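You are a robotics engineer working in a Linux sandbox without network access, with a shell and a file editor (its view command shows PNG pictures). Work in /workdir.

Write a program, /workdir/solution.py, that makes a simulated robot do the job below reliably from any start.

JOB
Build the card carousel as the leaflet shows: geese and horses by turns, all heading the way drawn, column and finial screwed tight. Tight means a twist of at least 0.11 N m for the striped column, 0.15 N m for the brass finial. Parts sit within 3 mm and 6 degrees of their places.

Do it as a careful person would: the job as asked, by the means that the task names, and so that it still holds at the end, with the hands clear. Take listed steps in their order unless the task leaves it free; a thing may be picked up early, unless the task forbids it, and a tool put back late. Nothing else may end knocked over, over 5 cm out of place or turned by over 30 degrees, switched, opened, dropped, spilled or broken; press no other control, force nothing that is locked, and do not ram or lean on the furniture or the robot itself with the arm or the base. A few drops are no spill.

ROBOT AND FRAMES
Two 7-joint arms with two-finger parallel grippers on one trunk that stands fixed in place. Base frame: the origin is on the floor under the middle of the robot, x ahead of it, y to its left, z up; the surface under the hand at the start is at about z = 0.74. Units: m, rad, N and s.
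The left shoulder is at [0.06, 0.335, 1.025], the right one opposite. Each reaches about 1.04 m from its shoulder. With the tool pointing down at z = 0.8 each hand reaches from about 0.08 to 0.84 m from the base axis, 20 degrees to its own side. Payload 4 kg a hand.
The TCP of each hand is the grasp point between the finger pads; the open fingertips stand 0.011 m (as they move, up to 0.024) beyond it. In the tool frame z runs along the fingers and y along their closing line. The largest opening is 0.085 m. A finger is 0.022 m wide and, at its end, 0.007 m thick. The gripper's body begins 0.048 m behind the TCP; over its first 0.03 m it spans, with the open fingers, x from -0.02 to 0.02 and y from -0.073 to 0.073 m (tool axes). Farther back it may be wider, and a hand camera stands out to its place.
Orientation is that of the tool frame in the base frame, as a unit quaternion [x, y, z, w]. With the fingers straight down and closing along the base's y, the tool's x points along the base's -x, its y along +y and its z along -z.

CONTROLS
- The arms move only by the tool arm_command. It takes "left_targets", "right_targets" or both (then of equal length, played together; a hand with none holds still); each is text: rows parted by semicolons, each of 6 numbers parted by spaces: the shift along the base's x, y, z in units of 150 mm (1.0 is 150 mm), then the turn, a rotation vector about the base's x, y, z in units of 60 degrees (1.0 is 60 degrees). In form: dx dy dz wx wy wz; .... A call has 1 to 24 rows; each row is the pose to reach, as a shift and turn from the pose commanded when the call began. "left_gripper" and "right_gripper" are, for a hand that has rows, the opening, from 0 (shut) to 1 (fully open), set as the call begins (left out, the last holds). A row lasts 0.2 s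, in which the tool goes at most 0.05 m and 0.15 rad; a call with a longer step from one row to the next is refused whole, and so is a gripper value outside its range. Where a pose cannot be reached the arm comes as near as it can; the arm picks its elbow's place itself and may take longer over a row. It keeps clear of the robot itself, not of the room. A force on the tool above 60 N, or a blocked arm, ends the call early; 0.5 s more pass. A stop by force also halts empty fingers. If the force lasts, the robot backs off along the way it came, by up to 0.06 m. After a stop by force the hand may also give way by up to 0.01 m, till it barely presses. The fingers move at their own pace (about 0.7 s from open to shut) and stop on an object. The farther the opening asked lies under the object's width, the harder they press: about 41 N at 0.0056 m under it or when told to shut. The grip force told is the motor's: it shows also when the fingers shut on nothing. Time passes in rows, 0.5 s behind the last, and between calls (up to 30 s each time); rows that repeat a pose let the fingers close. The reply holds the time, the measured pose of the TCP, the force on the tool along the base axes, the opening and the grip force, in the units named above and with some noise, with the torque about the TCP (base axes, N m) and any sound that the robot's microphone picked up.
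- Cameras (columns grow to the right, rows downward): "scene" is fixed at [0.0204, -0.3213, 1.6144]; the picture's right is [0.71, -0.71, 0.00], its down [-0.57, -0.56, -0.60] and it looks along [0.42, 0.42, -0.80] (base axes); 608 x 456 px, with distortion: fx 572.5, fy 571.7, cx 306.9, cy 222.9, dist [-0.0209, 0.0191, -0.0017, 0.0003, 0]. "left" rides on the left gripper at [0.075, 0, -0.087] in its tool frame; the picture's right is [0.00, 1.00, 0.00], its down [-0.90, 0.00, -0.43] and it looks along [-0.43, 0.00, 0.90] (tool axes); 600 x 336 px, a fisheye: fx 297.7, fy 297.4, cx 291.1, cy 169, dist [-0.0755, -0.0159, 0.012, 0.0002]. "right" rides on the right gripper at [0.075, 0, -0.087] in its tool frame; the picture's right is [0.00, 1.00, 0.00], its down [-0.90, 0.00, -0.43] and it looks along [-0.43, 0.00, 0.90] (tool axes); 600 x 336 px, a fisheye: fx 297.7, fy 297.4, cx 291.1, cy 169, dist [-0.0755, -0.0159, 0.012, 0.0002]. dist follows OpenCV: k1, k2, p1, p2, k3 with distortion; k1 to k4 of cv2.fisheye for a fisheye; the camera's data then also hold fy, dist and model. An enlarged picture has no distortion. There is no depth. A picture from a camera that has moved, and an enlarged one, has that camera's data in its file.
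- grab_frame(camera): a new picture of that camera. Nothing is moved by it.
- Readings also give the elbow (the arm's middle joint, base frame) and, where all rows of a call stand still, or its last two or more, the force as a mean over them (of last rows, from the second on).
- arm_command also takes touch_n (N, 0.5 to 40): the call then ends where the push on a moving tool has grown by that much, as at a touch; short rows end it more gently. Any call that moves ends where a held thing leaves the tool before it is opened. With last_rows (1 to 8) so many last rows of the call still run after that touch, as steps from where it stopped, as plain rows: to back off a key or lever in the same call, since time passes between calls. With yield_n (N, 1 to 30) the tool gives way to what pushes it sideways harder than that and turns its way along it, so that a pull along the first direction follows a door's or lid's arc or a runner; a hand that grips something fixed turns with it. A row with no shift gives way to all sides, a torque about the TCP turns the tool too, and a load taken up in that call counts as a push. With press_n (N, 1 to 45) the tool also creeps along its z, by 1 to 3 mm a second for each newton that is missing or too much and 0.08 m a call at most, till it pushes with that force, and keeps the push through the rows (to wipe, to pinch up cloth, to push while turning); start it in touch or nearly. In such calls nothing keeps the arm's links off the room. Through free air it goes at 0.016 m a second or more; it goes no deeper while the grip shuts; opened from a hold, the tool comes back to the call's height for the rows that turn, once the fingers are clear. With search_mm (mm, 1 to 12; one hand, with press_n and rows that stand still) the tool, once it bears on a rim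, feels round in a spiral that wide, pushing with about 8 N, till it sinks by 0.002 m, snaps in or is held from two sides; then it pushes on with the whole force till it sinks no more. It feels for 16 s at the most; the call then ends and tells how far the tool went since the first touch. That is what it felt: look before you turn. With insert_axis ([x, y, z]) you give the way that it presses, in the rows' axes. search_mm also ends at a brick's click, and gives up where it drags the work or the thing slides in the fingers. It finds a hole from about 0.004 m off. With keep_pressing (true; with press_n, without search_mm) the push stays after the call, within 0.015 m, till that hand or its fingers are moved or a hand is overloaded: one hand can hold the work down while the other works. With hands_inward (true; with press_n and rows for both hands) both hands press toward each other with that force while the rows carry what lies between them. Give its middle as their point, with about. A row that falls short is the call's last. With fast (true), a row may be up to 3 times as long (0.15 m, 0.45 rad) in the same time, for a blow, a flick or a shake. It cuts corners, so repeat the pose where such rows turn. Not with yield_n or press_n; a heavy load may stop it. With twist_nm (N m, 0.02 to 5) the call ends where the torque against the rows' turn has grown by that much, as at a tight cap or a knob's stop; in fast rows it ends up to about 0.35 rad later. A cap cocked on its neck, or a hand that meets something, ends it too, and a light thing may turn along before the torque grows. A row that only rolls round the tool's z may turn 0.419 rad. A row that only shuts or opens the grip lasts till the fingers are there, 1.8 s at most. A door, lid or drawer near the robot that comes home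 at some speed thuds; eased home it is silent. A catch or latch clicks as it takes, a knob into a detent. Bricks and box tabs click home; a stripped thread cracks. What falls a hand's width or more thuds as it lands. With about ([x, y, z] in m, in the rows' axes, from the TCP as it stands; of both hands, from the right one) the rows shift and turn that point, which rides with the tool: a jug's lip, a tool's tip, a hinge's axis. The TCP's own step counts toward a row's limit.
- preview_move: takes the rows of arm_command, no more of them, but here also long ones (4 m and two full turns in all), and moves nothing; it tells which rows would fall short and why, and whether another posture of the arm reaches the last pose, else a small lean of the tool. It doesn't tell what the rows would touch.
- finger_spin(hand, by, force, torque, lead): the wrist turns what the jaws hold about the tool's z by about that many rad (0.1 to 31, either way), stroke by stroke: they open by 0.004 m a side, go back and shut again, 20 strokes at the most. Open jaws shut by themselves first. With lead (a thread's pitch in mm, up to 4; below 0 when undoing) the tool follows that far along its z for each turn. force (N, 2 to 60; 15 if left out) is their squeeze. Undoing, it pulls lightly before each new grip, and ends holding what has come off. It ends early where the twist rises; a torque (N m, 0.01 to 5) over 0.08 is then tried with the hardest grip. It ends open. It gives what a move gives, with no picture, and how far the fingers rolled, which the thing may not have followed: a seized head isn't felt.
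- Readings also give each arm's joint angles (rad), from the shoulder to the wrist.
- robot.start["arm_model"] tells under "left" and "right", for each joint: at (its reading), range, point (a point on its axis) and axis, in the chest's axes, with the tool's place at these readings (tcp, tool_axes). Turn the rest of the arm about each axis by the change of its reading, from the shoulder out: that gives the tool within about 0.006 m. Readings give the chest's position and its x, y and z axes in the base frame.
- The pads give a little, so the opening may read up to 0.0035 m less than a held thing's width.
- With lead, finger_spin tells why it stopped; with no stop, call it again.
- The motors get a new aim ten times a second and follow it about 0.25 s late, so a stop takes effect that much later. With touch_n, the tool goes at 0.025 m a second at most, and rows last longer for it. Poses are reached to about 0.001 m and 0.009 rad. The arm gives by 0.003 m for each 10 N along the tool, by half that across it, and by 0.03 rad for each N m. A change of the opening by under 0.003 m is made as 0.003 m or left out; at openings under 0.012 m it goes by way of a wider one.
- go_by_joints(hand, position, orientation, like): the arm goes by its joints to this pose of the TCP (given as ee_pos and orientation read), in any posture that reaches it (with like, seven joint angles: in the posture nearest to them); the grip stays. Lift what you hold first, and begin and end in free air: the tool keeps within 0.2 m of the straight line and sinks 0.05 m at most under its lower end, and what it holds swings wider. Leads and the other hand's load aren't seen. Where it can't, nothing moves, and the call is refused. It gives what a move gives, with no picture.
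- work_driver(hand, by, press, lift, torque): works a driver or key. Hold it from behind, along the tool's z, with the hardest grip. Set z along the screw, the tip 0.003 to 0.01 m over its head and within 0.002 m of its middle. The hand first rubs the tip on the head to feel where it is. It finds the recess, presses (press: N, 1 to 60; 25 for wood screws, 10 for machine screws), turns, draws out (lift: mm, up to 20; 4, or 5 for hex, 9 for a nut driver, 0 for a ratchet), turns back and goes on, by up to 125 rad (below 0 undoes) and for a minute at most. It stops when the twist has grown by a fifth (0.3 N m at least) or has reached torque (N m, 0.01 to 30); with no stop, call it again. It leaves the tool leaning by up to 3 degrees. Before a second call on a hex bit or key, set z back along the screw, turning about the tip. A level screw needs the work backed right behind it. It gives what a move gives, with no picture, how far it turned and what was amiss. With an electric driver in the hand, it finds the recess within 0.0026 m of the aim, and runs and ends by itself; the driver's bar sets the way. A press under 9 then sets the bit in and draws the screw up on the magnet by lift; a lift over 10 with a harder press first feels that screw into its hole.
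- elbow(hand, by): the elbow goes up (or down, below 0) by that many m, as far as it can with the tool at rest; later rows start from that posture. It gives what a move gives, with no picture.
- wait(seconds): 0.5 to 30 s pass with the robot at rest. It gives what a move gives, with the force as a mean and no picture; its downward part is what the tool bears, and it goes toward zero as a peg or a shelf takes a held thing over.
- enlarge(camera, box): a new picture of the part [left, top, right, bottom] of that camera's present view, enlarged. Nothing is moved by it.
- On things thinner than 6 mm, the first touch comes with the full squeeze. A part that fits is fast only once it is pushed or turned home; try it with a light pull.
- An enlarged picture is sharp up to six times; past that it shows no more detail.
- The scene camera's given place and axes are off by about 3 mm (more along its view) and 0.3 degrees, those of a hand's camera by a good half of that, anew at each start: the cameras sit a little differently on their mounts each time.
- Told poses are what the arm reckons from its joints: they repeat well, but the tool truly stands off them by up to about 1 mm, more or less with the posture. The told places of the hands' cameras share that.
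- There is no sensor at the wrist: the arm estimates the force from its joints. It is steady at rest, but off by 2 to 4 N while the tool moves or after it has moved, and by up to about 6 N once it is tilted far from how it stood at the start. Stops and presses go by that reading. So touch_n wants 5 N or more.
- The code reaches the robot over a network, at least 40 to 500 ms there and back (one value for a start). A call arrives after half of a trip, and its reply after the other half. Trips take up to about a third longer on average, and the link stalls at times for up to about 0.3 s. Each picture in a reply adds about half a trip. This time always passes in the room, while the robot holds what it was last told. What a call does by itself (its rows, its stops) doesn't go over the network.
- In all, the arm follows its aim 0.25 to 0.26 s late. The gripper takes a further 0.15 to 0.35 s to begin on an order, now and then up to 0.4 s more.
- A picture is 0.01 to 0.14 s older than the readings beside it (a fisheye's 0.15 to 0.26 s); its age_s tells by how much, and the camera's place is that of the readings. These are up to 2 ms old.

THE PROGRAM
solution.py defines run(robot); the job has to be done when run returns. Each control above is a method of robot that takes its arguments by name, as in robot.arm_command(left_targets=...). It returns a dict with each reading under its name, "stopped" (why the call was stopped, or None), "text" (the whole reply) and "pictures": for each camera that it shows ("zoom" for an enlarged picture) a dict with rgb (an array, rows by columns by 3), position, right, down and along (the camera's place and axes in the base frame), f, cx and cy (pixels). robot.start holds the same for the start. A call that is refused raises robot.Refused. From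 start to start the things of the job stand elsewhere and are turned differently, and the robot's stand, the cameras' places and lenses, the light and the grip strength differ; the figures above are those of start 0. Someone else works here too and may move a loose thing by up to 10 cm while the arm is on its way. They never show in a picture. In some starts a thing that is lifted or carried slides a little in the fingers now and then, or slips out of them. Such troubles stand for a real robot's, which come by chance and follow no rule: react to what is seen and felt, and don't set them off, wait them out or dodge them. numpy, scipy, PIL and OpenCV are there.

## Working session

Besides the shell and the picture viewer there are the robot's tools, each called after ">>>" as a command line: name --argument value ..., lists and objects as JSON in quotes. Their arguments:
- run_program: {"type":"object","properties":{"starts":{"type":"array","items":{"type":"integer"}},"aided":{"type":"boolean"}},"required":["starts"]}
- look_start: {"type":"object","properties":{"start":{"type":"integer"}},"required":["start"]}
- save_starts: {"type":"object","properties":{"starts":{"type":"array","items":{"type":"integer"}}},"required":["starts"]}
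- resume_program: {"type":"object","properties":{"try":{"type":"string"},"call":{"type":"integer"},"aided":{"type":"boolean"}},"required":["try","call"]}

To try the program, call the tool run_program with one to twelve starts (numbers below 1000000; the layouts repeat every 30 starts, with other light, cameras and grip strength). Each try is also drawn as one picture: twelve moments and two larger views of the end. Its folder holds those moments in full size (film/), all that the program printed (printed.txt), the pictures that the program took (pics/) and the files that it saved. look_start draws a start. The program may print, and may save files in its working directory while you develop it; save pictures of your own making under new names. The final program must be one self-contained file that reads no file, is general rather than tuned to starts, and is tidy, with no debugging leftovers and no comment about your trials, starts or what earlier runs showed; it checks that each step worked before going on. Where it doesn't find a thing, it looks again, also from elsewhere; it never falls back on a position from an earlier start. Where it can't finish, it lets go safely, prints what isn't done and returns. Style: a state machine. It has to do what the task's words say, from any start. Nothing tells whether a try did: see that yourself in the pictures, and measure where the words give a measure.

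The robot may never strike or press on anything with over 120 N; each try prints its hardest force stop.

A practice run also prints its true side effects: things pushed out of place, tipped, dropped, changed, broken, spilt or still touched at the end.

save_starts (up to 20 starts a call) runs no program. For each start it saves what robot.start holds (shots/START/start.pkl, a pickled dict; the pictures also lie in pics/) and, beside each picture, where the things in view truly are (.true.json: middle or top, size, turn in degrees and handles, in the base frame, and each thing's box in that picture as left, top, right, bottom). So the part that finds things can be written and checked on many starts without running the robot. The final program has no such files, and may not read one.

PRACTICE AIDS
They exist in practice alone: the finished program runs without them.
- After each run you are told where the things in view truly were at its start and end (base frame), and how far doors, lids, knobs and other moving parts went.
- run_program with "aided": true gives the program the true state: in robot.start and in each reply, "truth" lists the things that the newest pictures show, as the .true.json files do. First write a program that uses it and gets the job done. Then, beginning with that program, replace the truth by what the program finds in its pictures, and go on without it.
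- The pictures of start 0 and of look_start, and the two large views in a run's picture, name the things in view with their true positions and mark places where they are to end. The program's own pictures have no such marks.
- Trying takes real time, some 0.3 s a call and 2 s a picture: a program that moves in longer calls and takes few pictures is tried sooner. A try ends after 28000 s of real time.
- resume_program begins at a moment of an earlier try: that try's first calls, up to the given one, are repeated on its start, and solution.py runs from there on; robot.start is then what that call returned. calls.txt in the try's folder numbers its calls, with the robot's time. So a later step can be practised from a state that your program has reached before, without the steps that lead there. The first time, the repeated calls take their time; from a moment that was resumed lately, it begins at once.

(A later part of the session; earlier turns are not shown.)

```bash
cd /workdir && cat /tmp/old.txt | tail -40; wc -l src/*.py; ls tools
```

```text
49 2_finial tilt 111 rank 1 (7s) d3 lean 0: 0.95 0.95 0.95 d[ 0. -0.  0.] tilt 111 3s
49 _goose tilt 78 rank 0 (6s) d7 lean 90: 0.37 0.47 0.83 d[ 1. -1.  0.] tilt 78 16s
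49 _horse tilt 97 rank 0 (6s) d4 lean 90: 0.80 0.80 0.80 d[ 0. -1. -1.] tilt 97 5s
49 _horse tilt 98 rank 0 (6s) d4 lean 90: 0.80 0.80 0.80 d[0. 0. 0.] tilt 98 5s
50 0_flag tilt 95 rank 1 (7s) d15 lean 90: 0.83 0.83 0.83 d[-5.  8.  6.] tilt 95 2s
50 2_finial tilt 90 rank 1 (8s) d1 lean 0: 1.00 1.00 1.00 d[ 1. -1.  1.] tilt 90 5s
50 _goose tilt 103 rank 0 (8s) d3 lean 90: 0.92 0.92 0.92 d[ 0. -0.  0.] tilt 103 4s
50 _goose tilt 102 rank 0 (8s) d4 lean 90: 0.90 0.90 0.90 d[ 1. -0.  0.] tilt 102 5s
50 _horse tilt 88 rank 0 (8s) d3 lean 90: 0.64 0.64 0.64 d[ 0. -0.  1.] tilt 88 17s
50 _horse tilt 79 rank 2 (8s) d4 lean 90: 0.40 0.77 0.77 d[ 1. -1.  0.] tilt 79 12s
51 0_flag tilt 90 rank 0 (6s) d14 lean 90: 0.72 0.72 0.72 d[-9. -8.  0.] tilt 89 2s
51 _goose tilt 90 rank 0 (6s) d9 lean 90: 0.82 0.82 0.82 d[ 0. -0.  0.] tilt 90 4s
51 _goose tilt 112 rank 0 (6s) d14 lean 90: 0.84 0.84 0.84 d[-1. -0. -0.] tilt 112 4s
51 _horse tilt 104 rank 0 (7s) d6 lean 90: 0.77 0.77 0.77 d[-1.  1.  1.] tilt 104 5s
51 _horse tilt 83 rank 0 (7s) d2 lean 90: 0.81 0.81 0.81 d[-0.  0.  1.] tilt 83 5s
52 0_flag tilt 90 rank 1 (5s) d14 lean 90: 0.83 0.83 0.83 d[  1. -11.  -1.] tilt 90 2s
52 _goose tilt 99 rank 0 (6s) d5 lean 90: 0.86 0.86 0.86 d[-0. -1.  0.] tilt 99 4s
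   195 src/00_head.py
   263 src/10_vision.py
   130 src/15_survey.py
   120 src/20_shapes.py
   246 src/25_kinds.py
   230 src/30_hand.py
   273 src/35_room.py
   226 src/40_plan.py
   194 src/45_eyes.py
   372 src/50_job.py
  2249 total
__pycache__
br.sh
build.sh
cases.py
dev.py
devhook.py
drops.py
dry.py
ed.py
fall.py
first.py
fit0.py
handfit.py
lg.sh
lib.py
mont.py
off.py
offjob.py
raw.py
refit.py
scr.py
sol.sh
st.sh
sv.py
sv2.py
t1.py
t2.py
tab.py
tsv.py
tune.py
warp.py
xf.py
xp.py
```

```bash
cd /workdir && ps aux | grep python | head; cat /tmp/old.txt | head -50; cat src/00_head.py src/10_vision.py
```

```text
agent    23160  0.0  0.0   4320  2596 ?        S    02:30   0:00 grep python
49 2_finial tilt 111 rank 1 (7s) d3 lean 0: 0.95 0.95 0.95 d[ 0. -0.  0.] tilt 111 3s
49 _goose tilt 78 rank 0 (6s) d7 lean 90: 0.37 0.47 0.83 d[ 1. -1.  0.] tilt 78 16s
49 _horse tilt 97 rank 0 (6s) d4 lean 90: 0.80 0.80 0.80 d[ 0. -1. -1.] tilt 97 5s
49 _horse tilt 98 rank 0 (6s) d4 lean 90: 0.80 0.80 0.80 d[0. 0. 0.] tilt 98 5s
50 0_flag tilt 95 rank 1 (7s) d15 lean 90: 0.83 0.83 0.83 d[-5.  8.  6.] tilt 95 2s
50 2_finial tilt 90 rank 1 (8s) d1 lean 0: 1.00 1.00 1.00 d[ 1. -1.  1.] tilt 90 5s
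50 _goose tilt 103 rank 0 (8s) d3 lean 90: 0.92 0.92 0.92 d[ 0. -0.  0.] tilt 103 4s
50 _goose tilt 102 rank 0 (8s) d4 lean 90: 0.90 0.90 0.90 d[ 1. -0.  0.] tilt 102 5s
50 _horse tilt 88 rank 0 (8s) d3 lean 90: 0.64 0.64 0.64 d[ 0. -0.  1.] tilt 88 17s
50 _horse tilt 79 rank 2 (8s) d4 lean 90: 0.40 0.77 0.77 d[ 1. -1.  0.] tilt 79 12s
51 0_flag tilt 90 rank 0 (6s) d14 lean 90: 0.72 0.72 0.72 d[-9. -8.  0.] tilt 89 2s
51 _goose tilt 90 rank 0 (6s) d9 lean 90: 0.82 0.82 0.82 d[ 0. -0.  0.] tilt 90 4s
51 _goose tilt 112 rank 0 (6s) d14 lean 90: 0.84 0.84 0.84 d[-1. -0. -0.] tilt 112 4s
51 _horse tilt 104 rank 0 (7s) d6 lean 90: 0.77 0.77 0.77 d[-1.  1.  1.] tilt 104 5s
51 _horse tilt 83 rank 0 (7s) d2 lean 90: 0.81 0.81 0.81 d[-0.  0.  1.] tilt 83 5s
52 0_flag tilt 90 rank 1 (5s) d14 lean 90: 0.83 0.83 0.83 d[  1. -11.  -1.] tilt 90 2s
52 _goose tilt 99 rank 0 (6s) d5 lean 90: 0.86 0.86 0.86 d[-0. -1.  0.] tilt 99 4s
"""Builds the card carousel of the leaflet, with two arms and their hand cameras.

The program is a state machine that takes each part of the leaflet through the states PICK, MOUNT,
SCREW and CHECK. Parts are spotted by their colours in wide pictures and measured by their outlines
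in enlarged ones. A state that does not work out raises Trouble, which leads to RECOVER.

Lengths are in metres and angles in radians, in the robot's base frame.
"""
from collections import Counter
from dataclasses import dataclass, field, replace
from enum import Enum, auto
from functools import lru_cache, partial
from heapq import heapify, heappop, heappush
from typing import Callable

import cv2
import numpy as np
from scipy.ndimage import gaussian_filter1d
from scipy.optimize import least_squares
from scipy.spatial.transform import Rotation

MM = 0.001
DEG = np.pi / 180
EX, EY, EZ = np.eye(3)

# The workplace.
TABLE_Z, MAT_Z = 0.740, 0.749
MAT_HALF = np.array([165, 390]) * MM
LEAFLET_HALF_WIDTH, LEAFLET_LENGTH, LEAFLET_LEAN = 210 * MM, 305 * MM, 30 * DEG
HOLDER_TOP = MAT_Z + 11 * MM

# The kit.
BASE_RADIUS, BASE_HEIGHT, BASE_BEVEL = 76 * MM, 20 * MM, 2 * MM
SHAFT_RADIUS, SHAFT_BEVEL, SPINDLE_LENGTH, BORE_RADIUS = 4 * MM, 1 * MM, 43 * MM, 4.5 * MM
WASHER_RADIUS, WASHER_HEIGHT = 16 * MM, 4 * MM
DECK_RADIUS, DECK_HEIGHT, DECK_HUB_RADIUS, DECK_HUB_HEIGHT = 70 * MM, 10 * MM, 15 * MM, 16 * MM
SLOT_CIRCLE, SLOT_LENGTH, SLOT_WIDTH = 52 * MM, 14.6 * MM, 3.3 * MM
COLUMN_RADIUS, COLUMN_HEIGHT, ROD_LENGTH = 15 * MM, 78 * MM, 53 * MM
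CANOPY_RADIUS, CANOPY_RIM, CANOPY_HEIGHT = 77.8 * MM, 8 * MM, 48 * MM
CANOPY_HUB_RADIUS, CANOPY_HUB_HEIGHT, CANOPY_SKIRT = 12 * MM, 14 * MM, 5.5 * MM
FINIAL_RADIUS, FINIAL_WAIST, FINIAL_HEIGHT = 12 * MM, 14 * MM, 27 * MM
FINIAL_TOP_RADIUS, FINIAL_BORE = 7 * MM, 2.75 * MM
FIGURE_HEIGHT, FIGURE_THICKNESS, TAB_LENGTH = 91.5 * MM, 3 * MM, 9.6 * MM
FLAG_RADIUS, FLAG_LENGTH = 2.5 * MM, 57 * MM

# Heights in the finished carousel.
BASE_TOP = MAT_Z + BASE_HEIGHT
SPINDLE_TOP = BASE_TOP + SPINDLE_LENGTH
DECK_TOP = BASE_TOP + WASHER_HEIGHT + DECK_HEIGHT
COLUMN_TOP = DECK_TOP + DECK_HUB_HEIGHT + 0.5 * MM + COLUMN_HEIGHT
ROD_TOP = COLUMN_TOP + ROD_LENGTH
CANOPY_TOP = ROD_TOP - 10.5 * MM
FINIAL_TOP = CANOPY_TOP + FINIAL_HEIGHT
FLAG_DEPTH = 13 * MM
THREAD_LENGTH, THREAD_TURNS = 3.5 * MM, 1080 * DEG
UPRIGHT = 2 * DEG  # the greatest lean of a figure that is left as it is

# The robot.
SHOULDER = {"left": np.array([0.06, 0.335, 1.025]), "right": np.array([0.06, -0.335, 1.025])}
UPPER_ARM, FOREARM, WRIST_TO_TCP = 0.4207, 0.3144, 0.3095
FULL_OPENING, FINGER_WIDTH = 85 * MM, 22 * MM


class Trouble(Exception):
    """A step did not work out."""


# ---------------------------------------------------------------- geometry

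def unit(v):
    return np.asarray(v, float) / np.linalg.norm(v, axis=-1, keepdims=True)


def dot(a, b):
    return (a * b).sum(-1)


def heading(angle):
    """The level unit vector at this angle from the base's x."""
    return np.array([np.cos(angle), np.sin(angle), 0.0])


def bearing(v):
    return np.arctan2(v[1], v[0])


def wrap(angle, period=2 * np.pi):
    return (angle + period / 2) % period - period / 2


def angle_about(axis, a, b):
    """The angle from a to b, both square to the axis."""
    return np.arctan2(dot(np.cross(a, b), axis), dot(a, b))


def at_height(point, z):
    return np.array([point[0], point[1], z])


def level_distance(a, b):
    return np.hypot(a[0] - b[0], a[1] - b[1])


def turn(vector):
    """The rotation matrix of a rotation vector."""
    return cv2.Rodrigues(np.asarray(vector, float))[0]


def turn_vector(matrix):
    return Rotation.from_matrix(matrix).as_rotvec()


def turn_onto(a, b):
    """The least rotation that takes direction a to direction b."""
    axis = np.cross(unit(a), unit(b))
    sine = np.linalg.norm(axis)
    return turn(axis / max(sine, 1e-12) * np.arctan2(sine, unit(a) @ unit(b)))


def turns(vectors):
    return Rotation.from_rotvec(vectors).as_matrix()


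def turn_between(a, b):
    return np.arccos(np.clip(((a.R * b.R).sum((-1, -2)) - 1) / 2, -1, 1))


def tool_axes(yaw, tilt=0.0):
    """Fingers down, camera towards the robot; leant by tilt to the camera's side, then yawed."""
    return turn(yaw * EZ) @ turn(-tilt * EY) @ np.diag([-1.0, 1.0, -1.0])


def millimetres(*values):
    return np.array(values, float) * MM


def degrees(start, stop, step):
    return np.arange(start, stop, step) * DEG


class Pose:
    """A rigid frame: its origin p and the matrix R whose columns are its axes."""

    def __init__(self, p=(0, 0, 0), R=np.eye(3)):
        self.p, self.R = np.array(p, float), np.array(R, float)

    @staticmethod
    def stack(poses):
        """Many poses as one, so that they can be multiplied from the right at once."""
        return Pose([pose.p for pose in poses], [pose.R for pose in poses])

    def __getitem__(self, index):
        return Pose(self.p[index], self.R[index])

    def __matmul__(self, other):
        return Pose(self.p + self.R @ other.p, self.R @ other.R)

    def point(self, local):
        return self.p + np.asarray(local, float) @ self.R.T

    def inverse(self):
        back = np.linalg.inv(self.R)
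        return Pose(-back @ self.p, back)

    def shifted(self, by):
        return Pose(self.p + by, self.R)

    def turned(self, vector, pivot):
        rotation = turn(vector)
        return Pose(pivot + rotation @ (self.p - pivot), rotation @ self.R)

    def nudged(self, six):
        """Shifted and turned a little in its own axes."""
        return self @ Pose(six[:3], turn(six[3:]))

    def spun(self, angle):
        """Turned about the upright through its origin."""
        return self.turned(angle * EZ, self.p)

    def erect(self):
        """Turned the least way that makes z point up."""
        return Pose(self.p, turn_onto(self.R[:, 2], EZ) @ self.R)

    @property
    def lean(self):
        return np.arccos(np.clip(self.R[2, 2], -1, 1))

    @property
    def yaw(self):
        return bearing(self.R[:, 1]) - np.pi / 2


CAMERA = Pose([0.075, 0.0, -0.0877], turn(-25.47 * DEG * EY) @ turn(90 * DEG * EZ))  # in the tool's axes




# ---------------------------------------------------------------- pictures

def through_fisheye(local, distortion):
    """Where points in a fisheye camera's axes are seen, in focal lengths from the picture's middle."""
    angle = np.minimum(np.arctan2(np.hypot(local[..., 0], local[..., 1]), local[..., 2]), 1.4)
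    bent = angle * np.polyval(np.append(distortion[::-1], 1), angle ** 2)
    return bent[..., None] * unit(local[..., :2] + 1e-9)


class View:
    """A picture of a hand's camera, whole (a fisheye) or enlarged, with the poses of camera and tool."""

    def __init__(self, picture, mount_error):
        self.rgb = picture["rgb"].astype(np.float32)
        axes = np.array([picture["right"], picture["down"], picture["along"]]).T
        self.told = Pose(picture["position"], Rotation.from_matrix(axes).as_matrix())
        self.tool = self.told @ CAMERA.inverse()
        self.f = picture["f"]
        self.middle = np.array([picture["cx"], picture["cy"]])
        self.fisheye = picture["dist"] if picture.get("model") == "fisheye" else None
        self.set_mount(mount_error)

    def set_mount(self, mount_error):
        self.camera = self.told.nudged(mount_error)
        self.eye = self.camera.p

    def project(self, points):
        local = (np.asarray(points) - self.eye) @ self.camera.R
        if self.fisheye is not None:
            return self.f * through_fisheye(local, self.fisheye) + self.middle
        return self.f * local[..., :2] / np.maximum(local[..., 2:], 1e-3) + self.middle

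    def pixels_per_metre(self, point):
        return self.f / max((point - self.eye) @ self.camera.R[:, 2], 1e-3)

    def sample(self, pixels, image=None):
        """The values at these pixels; NaN outside the picture."""
        image = self.rgb if image is None else image
        flat = np.asarray(pixels, np.float32).reshape(-1, 2)
        padded = np.pad(flat, ((0, -len(flat) % 1024), (0, 0))).reshape(-1, 1024, 2)
        values = cv2.remap(image, padded, None, cv2.INTER_LINEAR, borderValue=(np.nan,) * 4)
        return values.reshape((-1,) + image.shape[2:])[:len(flat)].reshape(np.shape(pixels)[:-1] + image.shape[2:])

    def colours(self, points):
        return self.sample(self.project(points))

    def blind(self, points):
        """Takes out of the picture what lies behind the body that these points span."""
        ahead = points[(points - self.eye) @ self.camera.R[:, 2] > 10 * MM]
        hidden = np.zeros(self.rgb.shape[:2], np.uint8)
        if len(ahead) > 2:
            cv2.fillConvexPoly(hidden, cv2.convexHull(self.project(ahead).astype(np.int32)), 1)
        self.rgb[hidden > 0] = np.nan


# ---------------------------------------------------------------- outlines
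# An outline is an array (n, 2, 3): points on the edges of a part, each with its edge's direction.
# A shape is a function that gives a part's outline as an eye sees it, both in the part's frame.

def arc(centre, radius, count, start=0.0, end=2 * np.pi):
    angle = start + (np.arange(count) + 0.5) * (end - start) / count
    outward = np.stack([np.cos(angle), np.sin(angle), 0 * angle], 1)
    return np.stack([np.asarray(centre) + radius * outward, np.cross(EZ, outward)], 1)


def circle(z, radius, count):
    return arc(z * EZ, radius, count)


def line(a, b, count):
    a, b = np.asarray(a, float), np.asarray(b, float)
    share = (np.arange(count)[:, None] + 0.5) / count
    return np.stack([a + share * (b - a), np.tile(unit(b - a), (count, 1))], 1)


def polygon(corners, spacing):
    """The edges from corner to corner."""
    return np.concatenate([line(a, b, max(1, int(np.linalg.norm(b - a) / spacing)))
                           for a, b in zip(corners[:-1], corners[1:])])


def flanks(eye, radius, low, high, count, narrowing=0.0):
    """The two sides of a cylinder or cone about z, as seen from the eye; none if it is seen end on."""
    off_axis, at_eye = np.hypot(eye[0], eye[1]), radius - narrowing * (eye[2] - low) / (high - low)
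    if off_axis < abs(at_eye) + 0.1 * abs(eye[2] - high):
        return np.zeros((0, 2, 3))
    sides = [heading(bearing(eye) + sign * np.arccos(at_eye / off_axis)) for sign in (-1, 1)]
    return np.concatenate([line(radius * side + low * EZ, (radius - narrowing) * side + high * EZ, count)
                           for side in sides])


def facing_arc(eye, z, radius, count, far=False, half_span=75 * DEG):
    """The part of a circle about z that is nearest to the eye, or farthest from it."""
    middle = bearing(eye) + (np.pi if far else 0.0)
    return arc(z * EZ, radius, count, middle - half_span, middle + half_span)


def steepness(eye, z):
    """The tangent of the angle at which the eye looks down on the point of the axis at this height."""
    return (eye[2] - z) / max(np.hypot(eye[0], eye[1]), MM)


def rim(eye, z, radius, count, side=1):
    """The upper or lower rim of a cylinder about z: all of it if its face is well seen, else its near side."""
    return circle(z, radius, 2 * count) if side * steepness(eye, z) > 0.3 else facing_arc(eye, z, radius, count)


def placed(outline, pose):
    return np.stack([pose.point(outline[:, 0]), outline[:, 1] @ pose.R.T], 1)


def moved(shape, pose):
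    back = pose.inverse()
    return lambda eye: placed(shape(back.point(eye)), pose)


def raised(shape, z):
    return moved(shape, Pose(z * EZ))


def joined(*shapes):
    return lambda eye: np.concatenate([shape(eye) for shape in shapes])


def seen_outline(shape, pose, view):
    return moved(shape, pose)(view.eye)


def leeway(x=0.0, y=0.0, z=0.0, about=(0, 0, 0)):
    """How far a pose may be off: three shifts in millimetres and three turns in degrees."""
    return np.append(millimetres(x, y, z), np.array(about) * DEG)


def image_normals(view, points, directions):
    """Where edges are in the picture, and the directions along them and across them."""
    pixels = view.project(points)
    along = unit(view.project(points + 1e-4 * directions) - pixels + 1e-12)
    return pixels, along, along[..., ::-1] * [1, -1]


class Edges:
    """For each point of an outline, the picture's edge that lies across it within reach (pixels)."""

    def __init__(self, view, outline, reach):
        pixels, along, self.normals = image_normals(view, outline[:, 0], outline[:, 1])
        steps = np.arange(-reach - 2.5, reach + 2.51, 0.5)
        grid = (pixels[:, None, None] + steps[:, None, None] * self.normals[:, None, None]
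                + np.array([-1.5, 0, 1.5])[:, None] * along[:, None, None])
        profile = np.sqrt(view.sample(grid).mean(2) + 8)
        slope = np.linalg.norm(gaussian_filter1d(profile, 2, axis=1, order=1), axis=2)[:, 4:-4]
        steps = steps[4:-4]
        self.in_view = np.isfinite(slope).all(1)
        slope = np.nan_to_num(slope)
        peak = (slope[:, 1:-1] >= slope[:, :-2]) & (slope[:, 1:-1] > slope[:, 2:])
        merit = peak * np.minimum(slope[:, 1:-1], 0.5) * (1 - 0.5 * (steps[1:-1] / reach) ** 2)
        best, rows = merit.argmax(1) + 1, np.arange(len(pixels))
        before, top, after = (slope[rows, best + k] for k in (-1, 0, 1))
        offset = steps[best] + 0.25 * (before - after) / np.minimum(before - 2 * top + after, -1e-9)
        self.found = self.in_view & peak.any(1) & (top > 0.05)
        self.pixels = pixels + np.where(self.found, offset, 0)[:, None] * self.normals

    def misfit(self, view, outline):
        return ((view.project(outline[:, 0]) - self.pixels) * self.normals).sum(1)[self.found]


def softened(misfits):
    """Misfits for a sum of squares in which those far above 1 count for little."""
    return np.sign(misfits) * np.sqrt(np.log1p(misfits ** 2))


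def fit(views, shape, pose, freedom, frame):
    """Fits a part's outline to the edges close by.

    freedom holds how far the pose may be off, as three shifts and three turns in the frame's axes
    and about its origin. Several views may each be a little off, as the arm's told poses are.
    Returns the pose and the share of the outline that has an edge on it.
    """
    free = np.flatnonzero(freedom)
    in_frame, slack = frame.inverse() @ pose, 0.15 * MM * (len(views) > 1)

    def posed(values):
        six = np.zeros(6)
        six[free] = values[:len(free)] * freedom[free]
        return frame.nudged(six) @ in_frame

    def as_seen(values):
        pose, slips = posed(values), slack * values[len(free):].reshape(-1, 2)
        return [pose.shifted(view.camera.R[:, :2] @ slip) for view, slip in zip(views, slips)]

    def misfits(values):
        return np.concatenate([e.misfit(v, placed(o, p)) for v, o, e, p in zip(views, outlines, edges, as_seen(values))])

    values, scale = np.zeros(len(free) + 2 * len(views)), np.mean([view.pixels_per_metre(pose.p) for view in views])
    for reach in (1.5 * MM, 0.7 * MM, 0.4 * MM):
        span, poses = max(2.0, np.ceil(reach * scale)), as_seen(values)
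        outlines = [shape(pose.inverse().point(view.eye)) for view, pose in zip(views, poses)]
        edges = [Edges(view, placed(outline, pose), span) for view, outline, pose in zip(views, outlines, poses)]
        values = least_squares(lambda x: np.append(softened(misfits(x) / max(0.5, 0.2 * span)), x), values, max_nfev=25).x
    on_edge = np.abs(misfits(values)) < max(0.9, 0.2 * MM * scale)
    return posed(values), on_edge.sum() / sum(max(e.in_view.sum(), 0.6 * len(e.in_view)) for e in edges)


class Slopes:
    """A picture's changes of colour, blurred over a length at some point."""

    def __init__(self, view, point, length):
        self.view = view
        blur = max(1.0, length * view.pixels_per_metre(point))
        smooth = cv2.GaussianBlur(np.sqrt(np.nan_to_num(view.rgb) + 8), (0, 0), blur)
        hidden = cv2.dilate(np.isnan(view.rgb[..., :1]).astype(np.uint8), np.ones((2 * int(blur) + 1,) * 2))
        smooth[hidden > 0] = np.nan
        self.across, self.down = (cv2.Sobel(smooth, cv2.CV_32F, dx, 1 - dx) * blur / 8 for dx in (1, 0))

    def along(self, outline, poses):
        """How well the outline lies on edges at each of the stacked poses, from 0 to 1."""
        points, directions = (outline[:, k] @ poses.R.transpose(0, 2, 1) for k in (0, 1))
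        pixels, _, normals = image_normals(self.view, poses.p[:, None] + points, directions)
        slope = (self.view.sample(pixels, self.across) * normals[..., :1]
                 + self.view.sample(pixels, self.down) * normals[..., 1:])
        strength = np.nan_to_num(np.sqrt(dot(slope, slope)), nan=0.05)
        return (strength / (strength + 0.3)).mean(1)


def find(views, shape, guess, spans, frame=None, blank=None):
    """Finds a part by its outline; returns its pose and the share of the outline that has an edge on it.

    spans holds how far the guess may be off, as three shifts and three turns in the axes of the frame
    (or of the guess) and about its origin. blank is a further outline, on which no edges should lie.
    A swarm of poses is sifted on ever sharper pictures, and the best of them is fitted.
    """
    frame, spans = frame or guess, np.asarray(spans, float)
    in_frame, random = frame.inverse() @ guess, np.random.default_rng(0)
    size = np.linalg.norm(in_frame.point(shape(guess.inverse().point(views[0].eye))[:, 0]), axis=1).max()
    sweeps = spans * np.repeat([1, 0.6 * size], 3)
    free = np.flatnonzero(spans)
    count = 30 * int(np.clip(np.prod(sweeps[free] / (2.5 * MM)), 10 * len(free), 150))
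    coarse = min((np.prod(2 * sweeps[free]) / count) ** (1 / len(free)), 4 * MM)
    swarm, best = random.uniform(-1, 1, (count, 6)), guess
    for step in np.geomspace(coarse, min(coarse, 0.4 * MM), 2 * len(free)):
        poses = Pose(frame.point(swarm[:, :3] * spans[:3]), frame.R @ turns(swarm[:, 3:] * spans[3:])) @ in_frame
        scores = np.zeros(count)
        for view in views:
            slopes, eye = Slopes(view, frame.p, step / 2), best.inverse().point(view.eye)
            scores += slopes.along(shape(eye)[::1 + (step > MM)], poses)
            scores -= 0.4 * slopes.along(blank(eye), poses) if blank else 0
        fittest = np.argsort(-scores)[:count // 30]
        best, swarm = poses[fittest[0]], np.tile(swarm[fittest], (30, 1))
        steps = random.normal(size=(count, 6)) * step / np.maximum(sweeps, step) * (np.arange(count) >= len(fittest))[:, None]
        swarm = np.clip(swarm + steps * random.uniform(0, 1.5, (count, 1)), -1, 1)
        leaps = np.arange(2 * count // 3, count)
        swarm[leaps, random.choice(free, len(leaps))] = random.uniform(-1, 1, len(leaps))
    return fit(views, shape, best, np.minimum(spans / 2, np.repeat([3 * MM, 3 * DEG], 3)), best @ in_frame.inverse())


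def grid(step, *spans):
    """Shifts on a grid that reaches to either side along each of the spanning vectors."""
    shifts = np.zeros((1, 3))
    for span in spans:
        count = round(np.linalg.norm(span) / step)
        shifts = (shifts[:, None] + np.arange(-count, count + 1)[:, None] * step * unit(span)).reshape(-1, 3)
    return shifts
```

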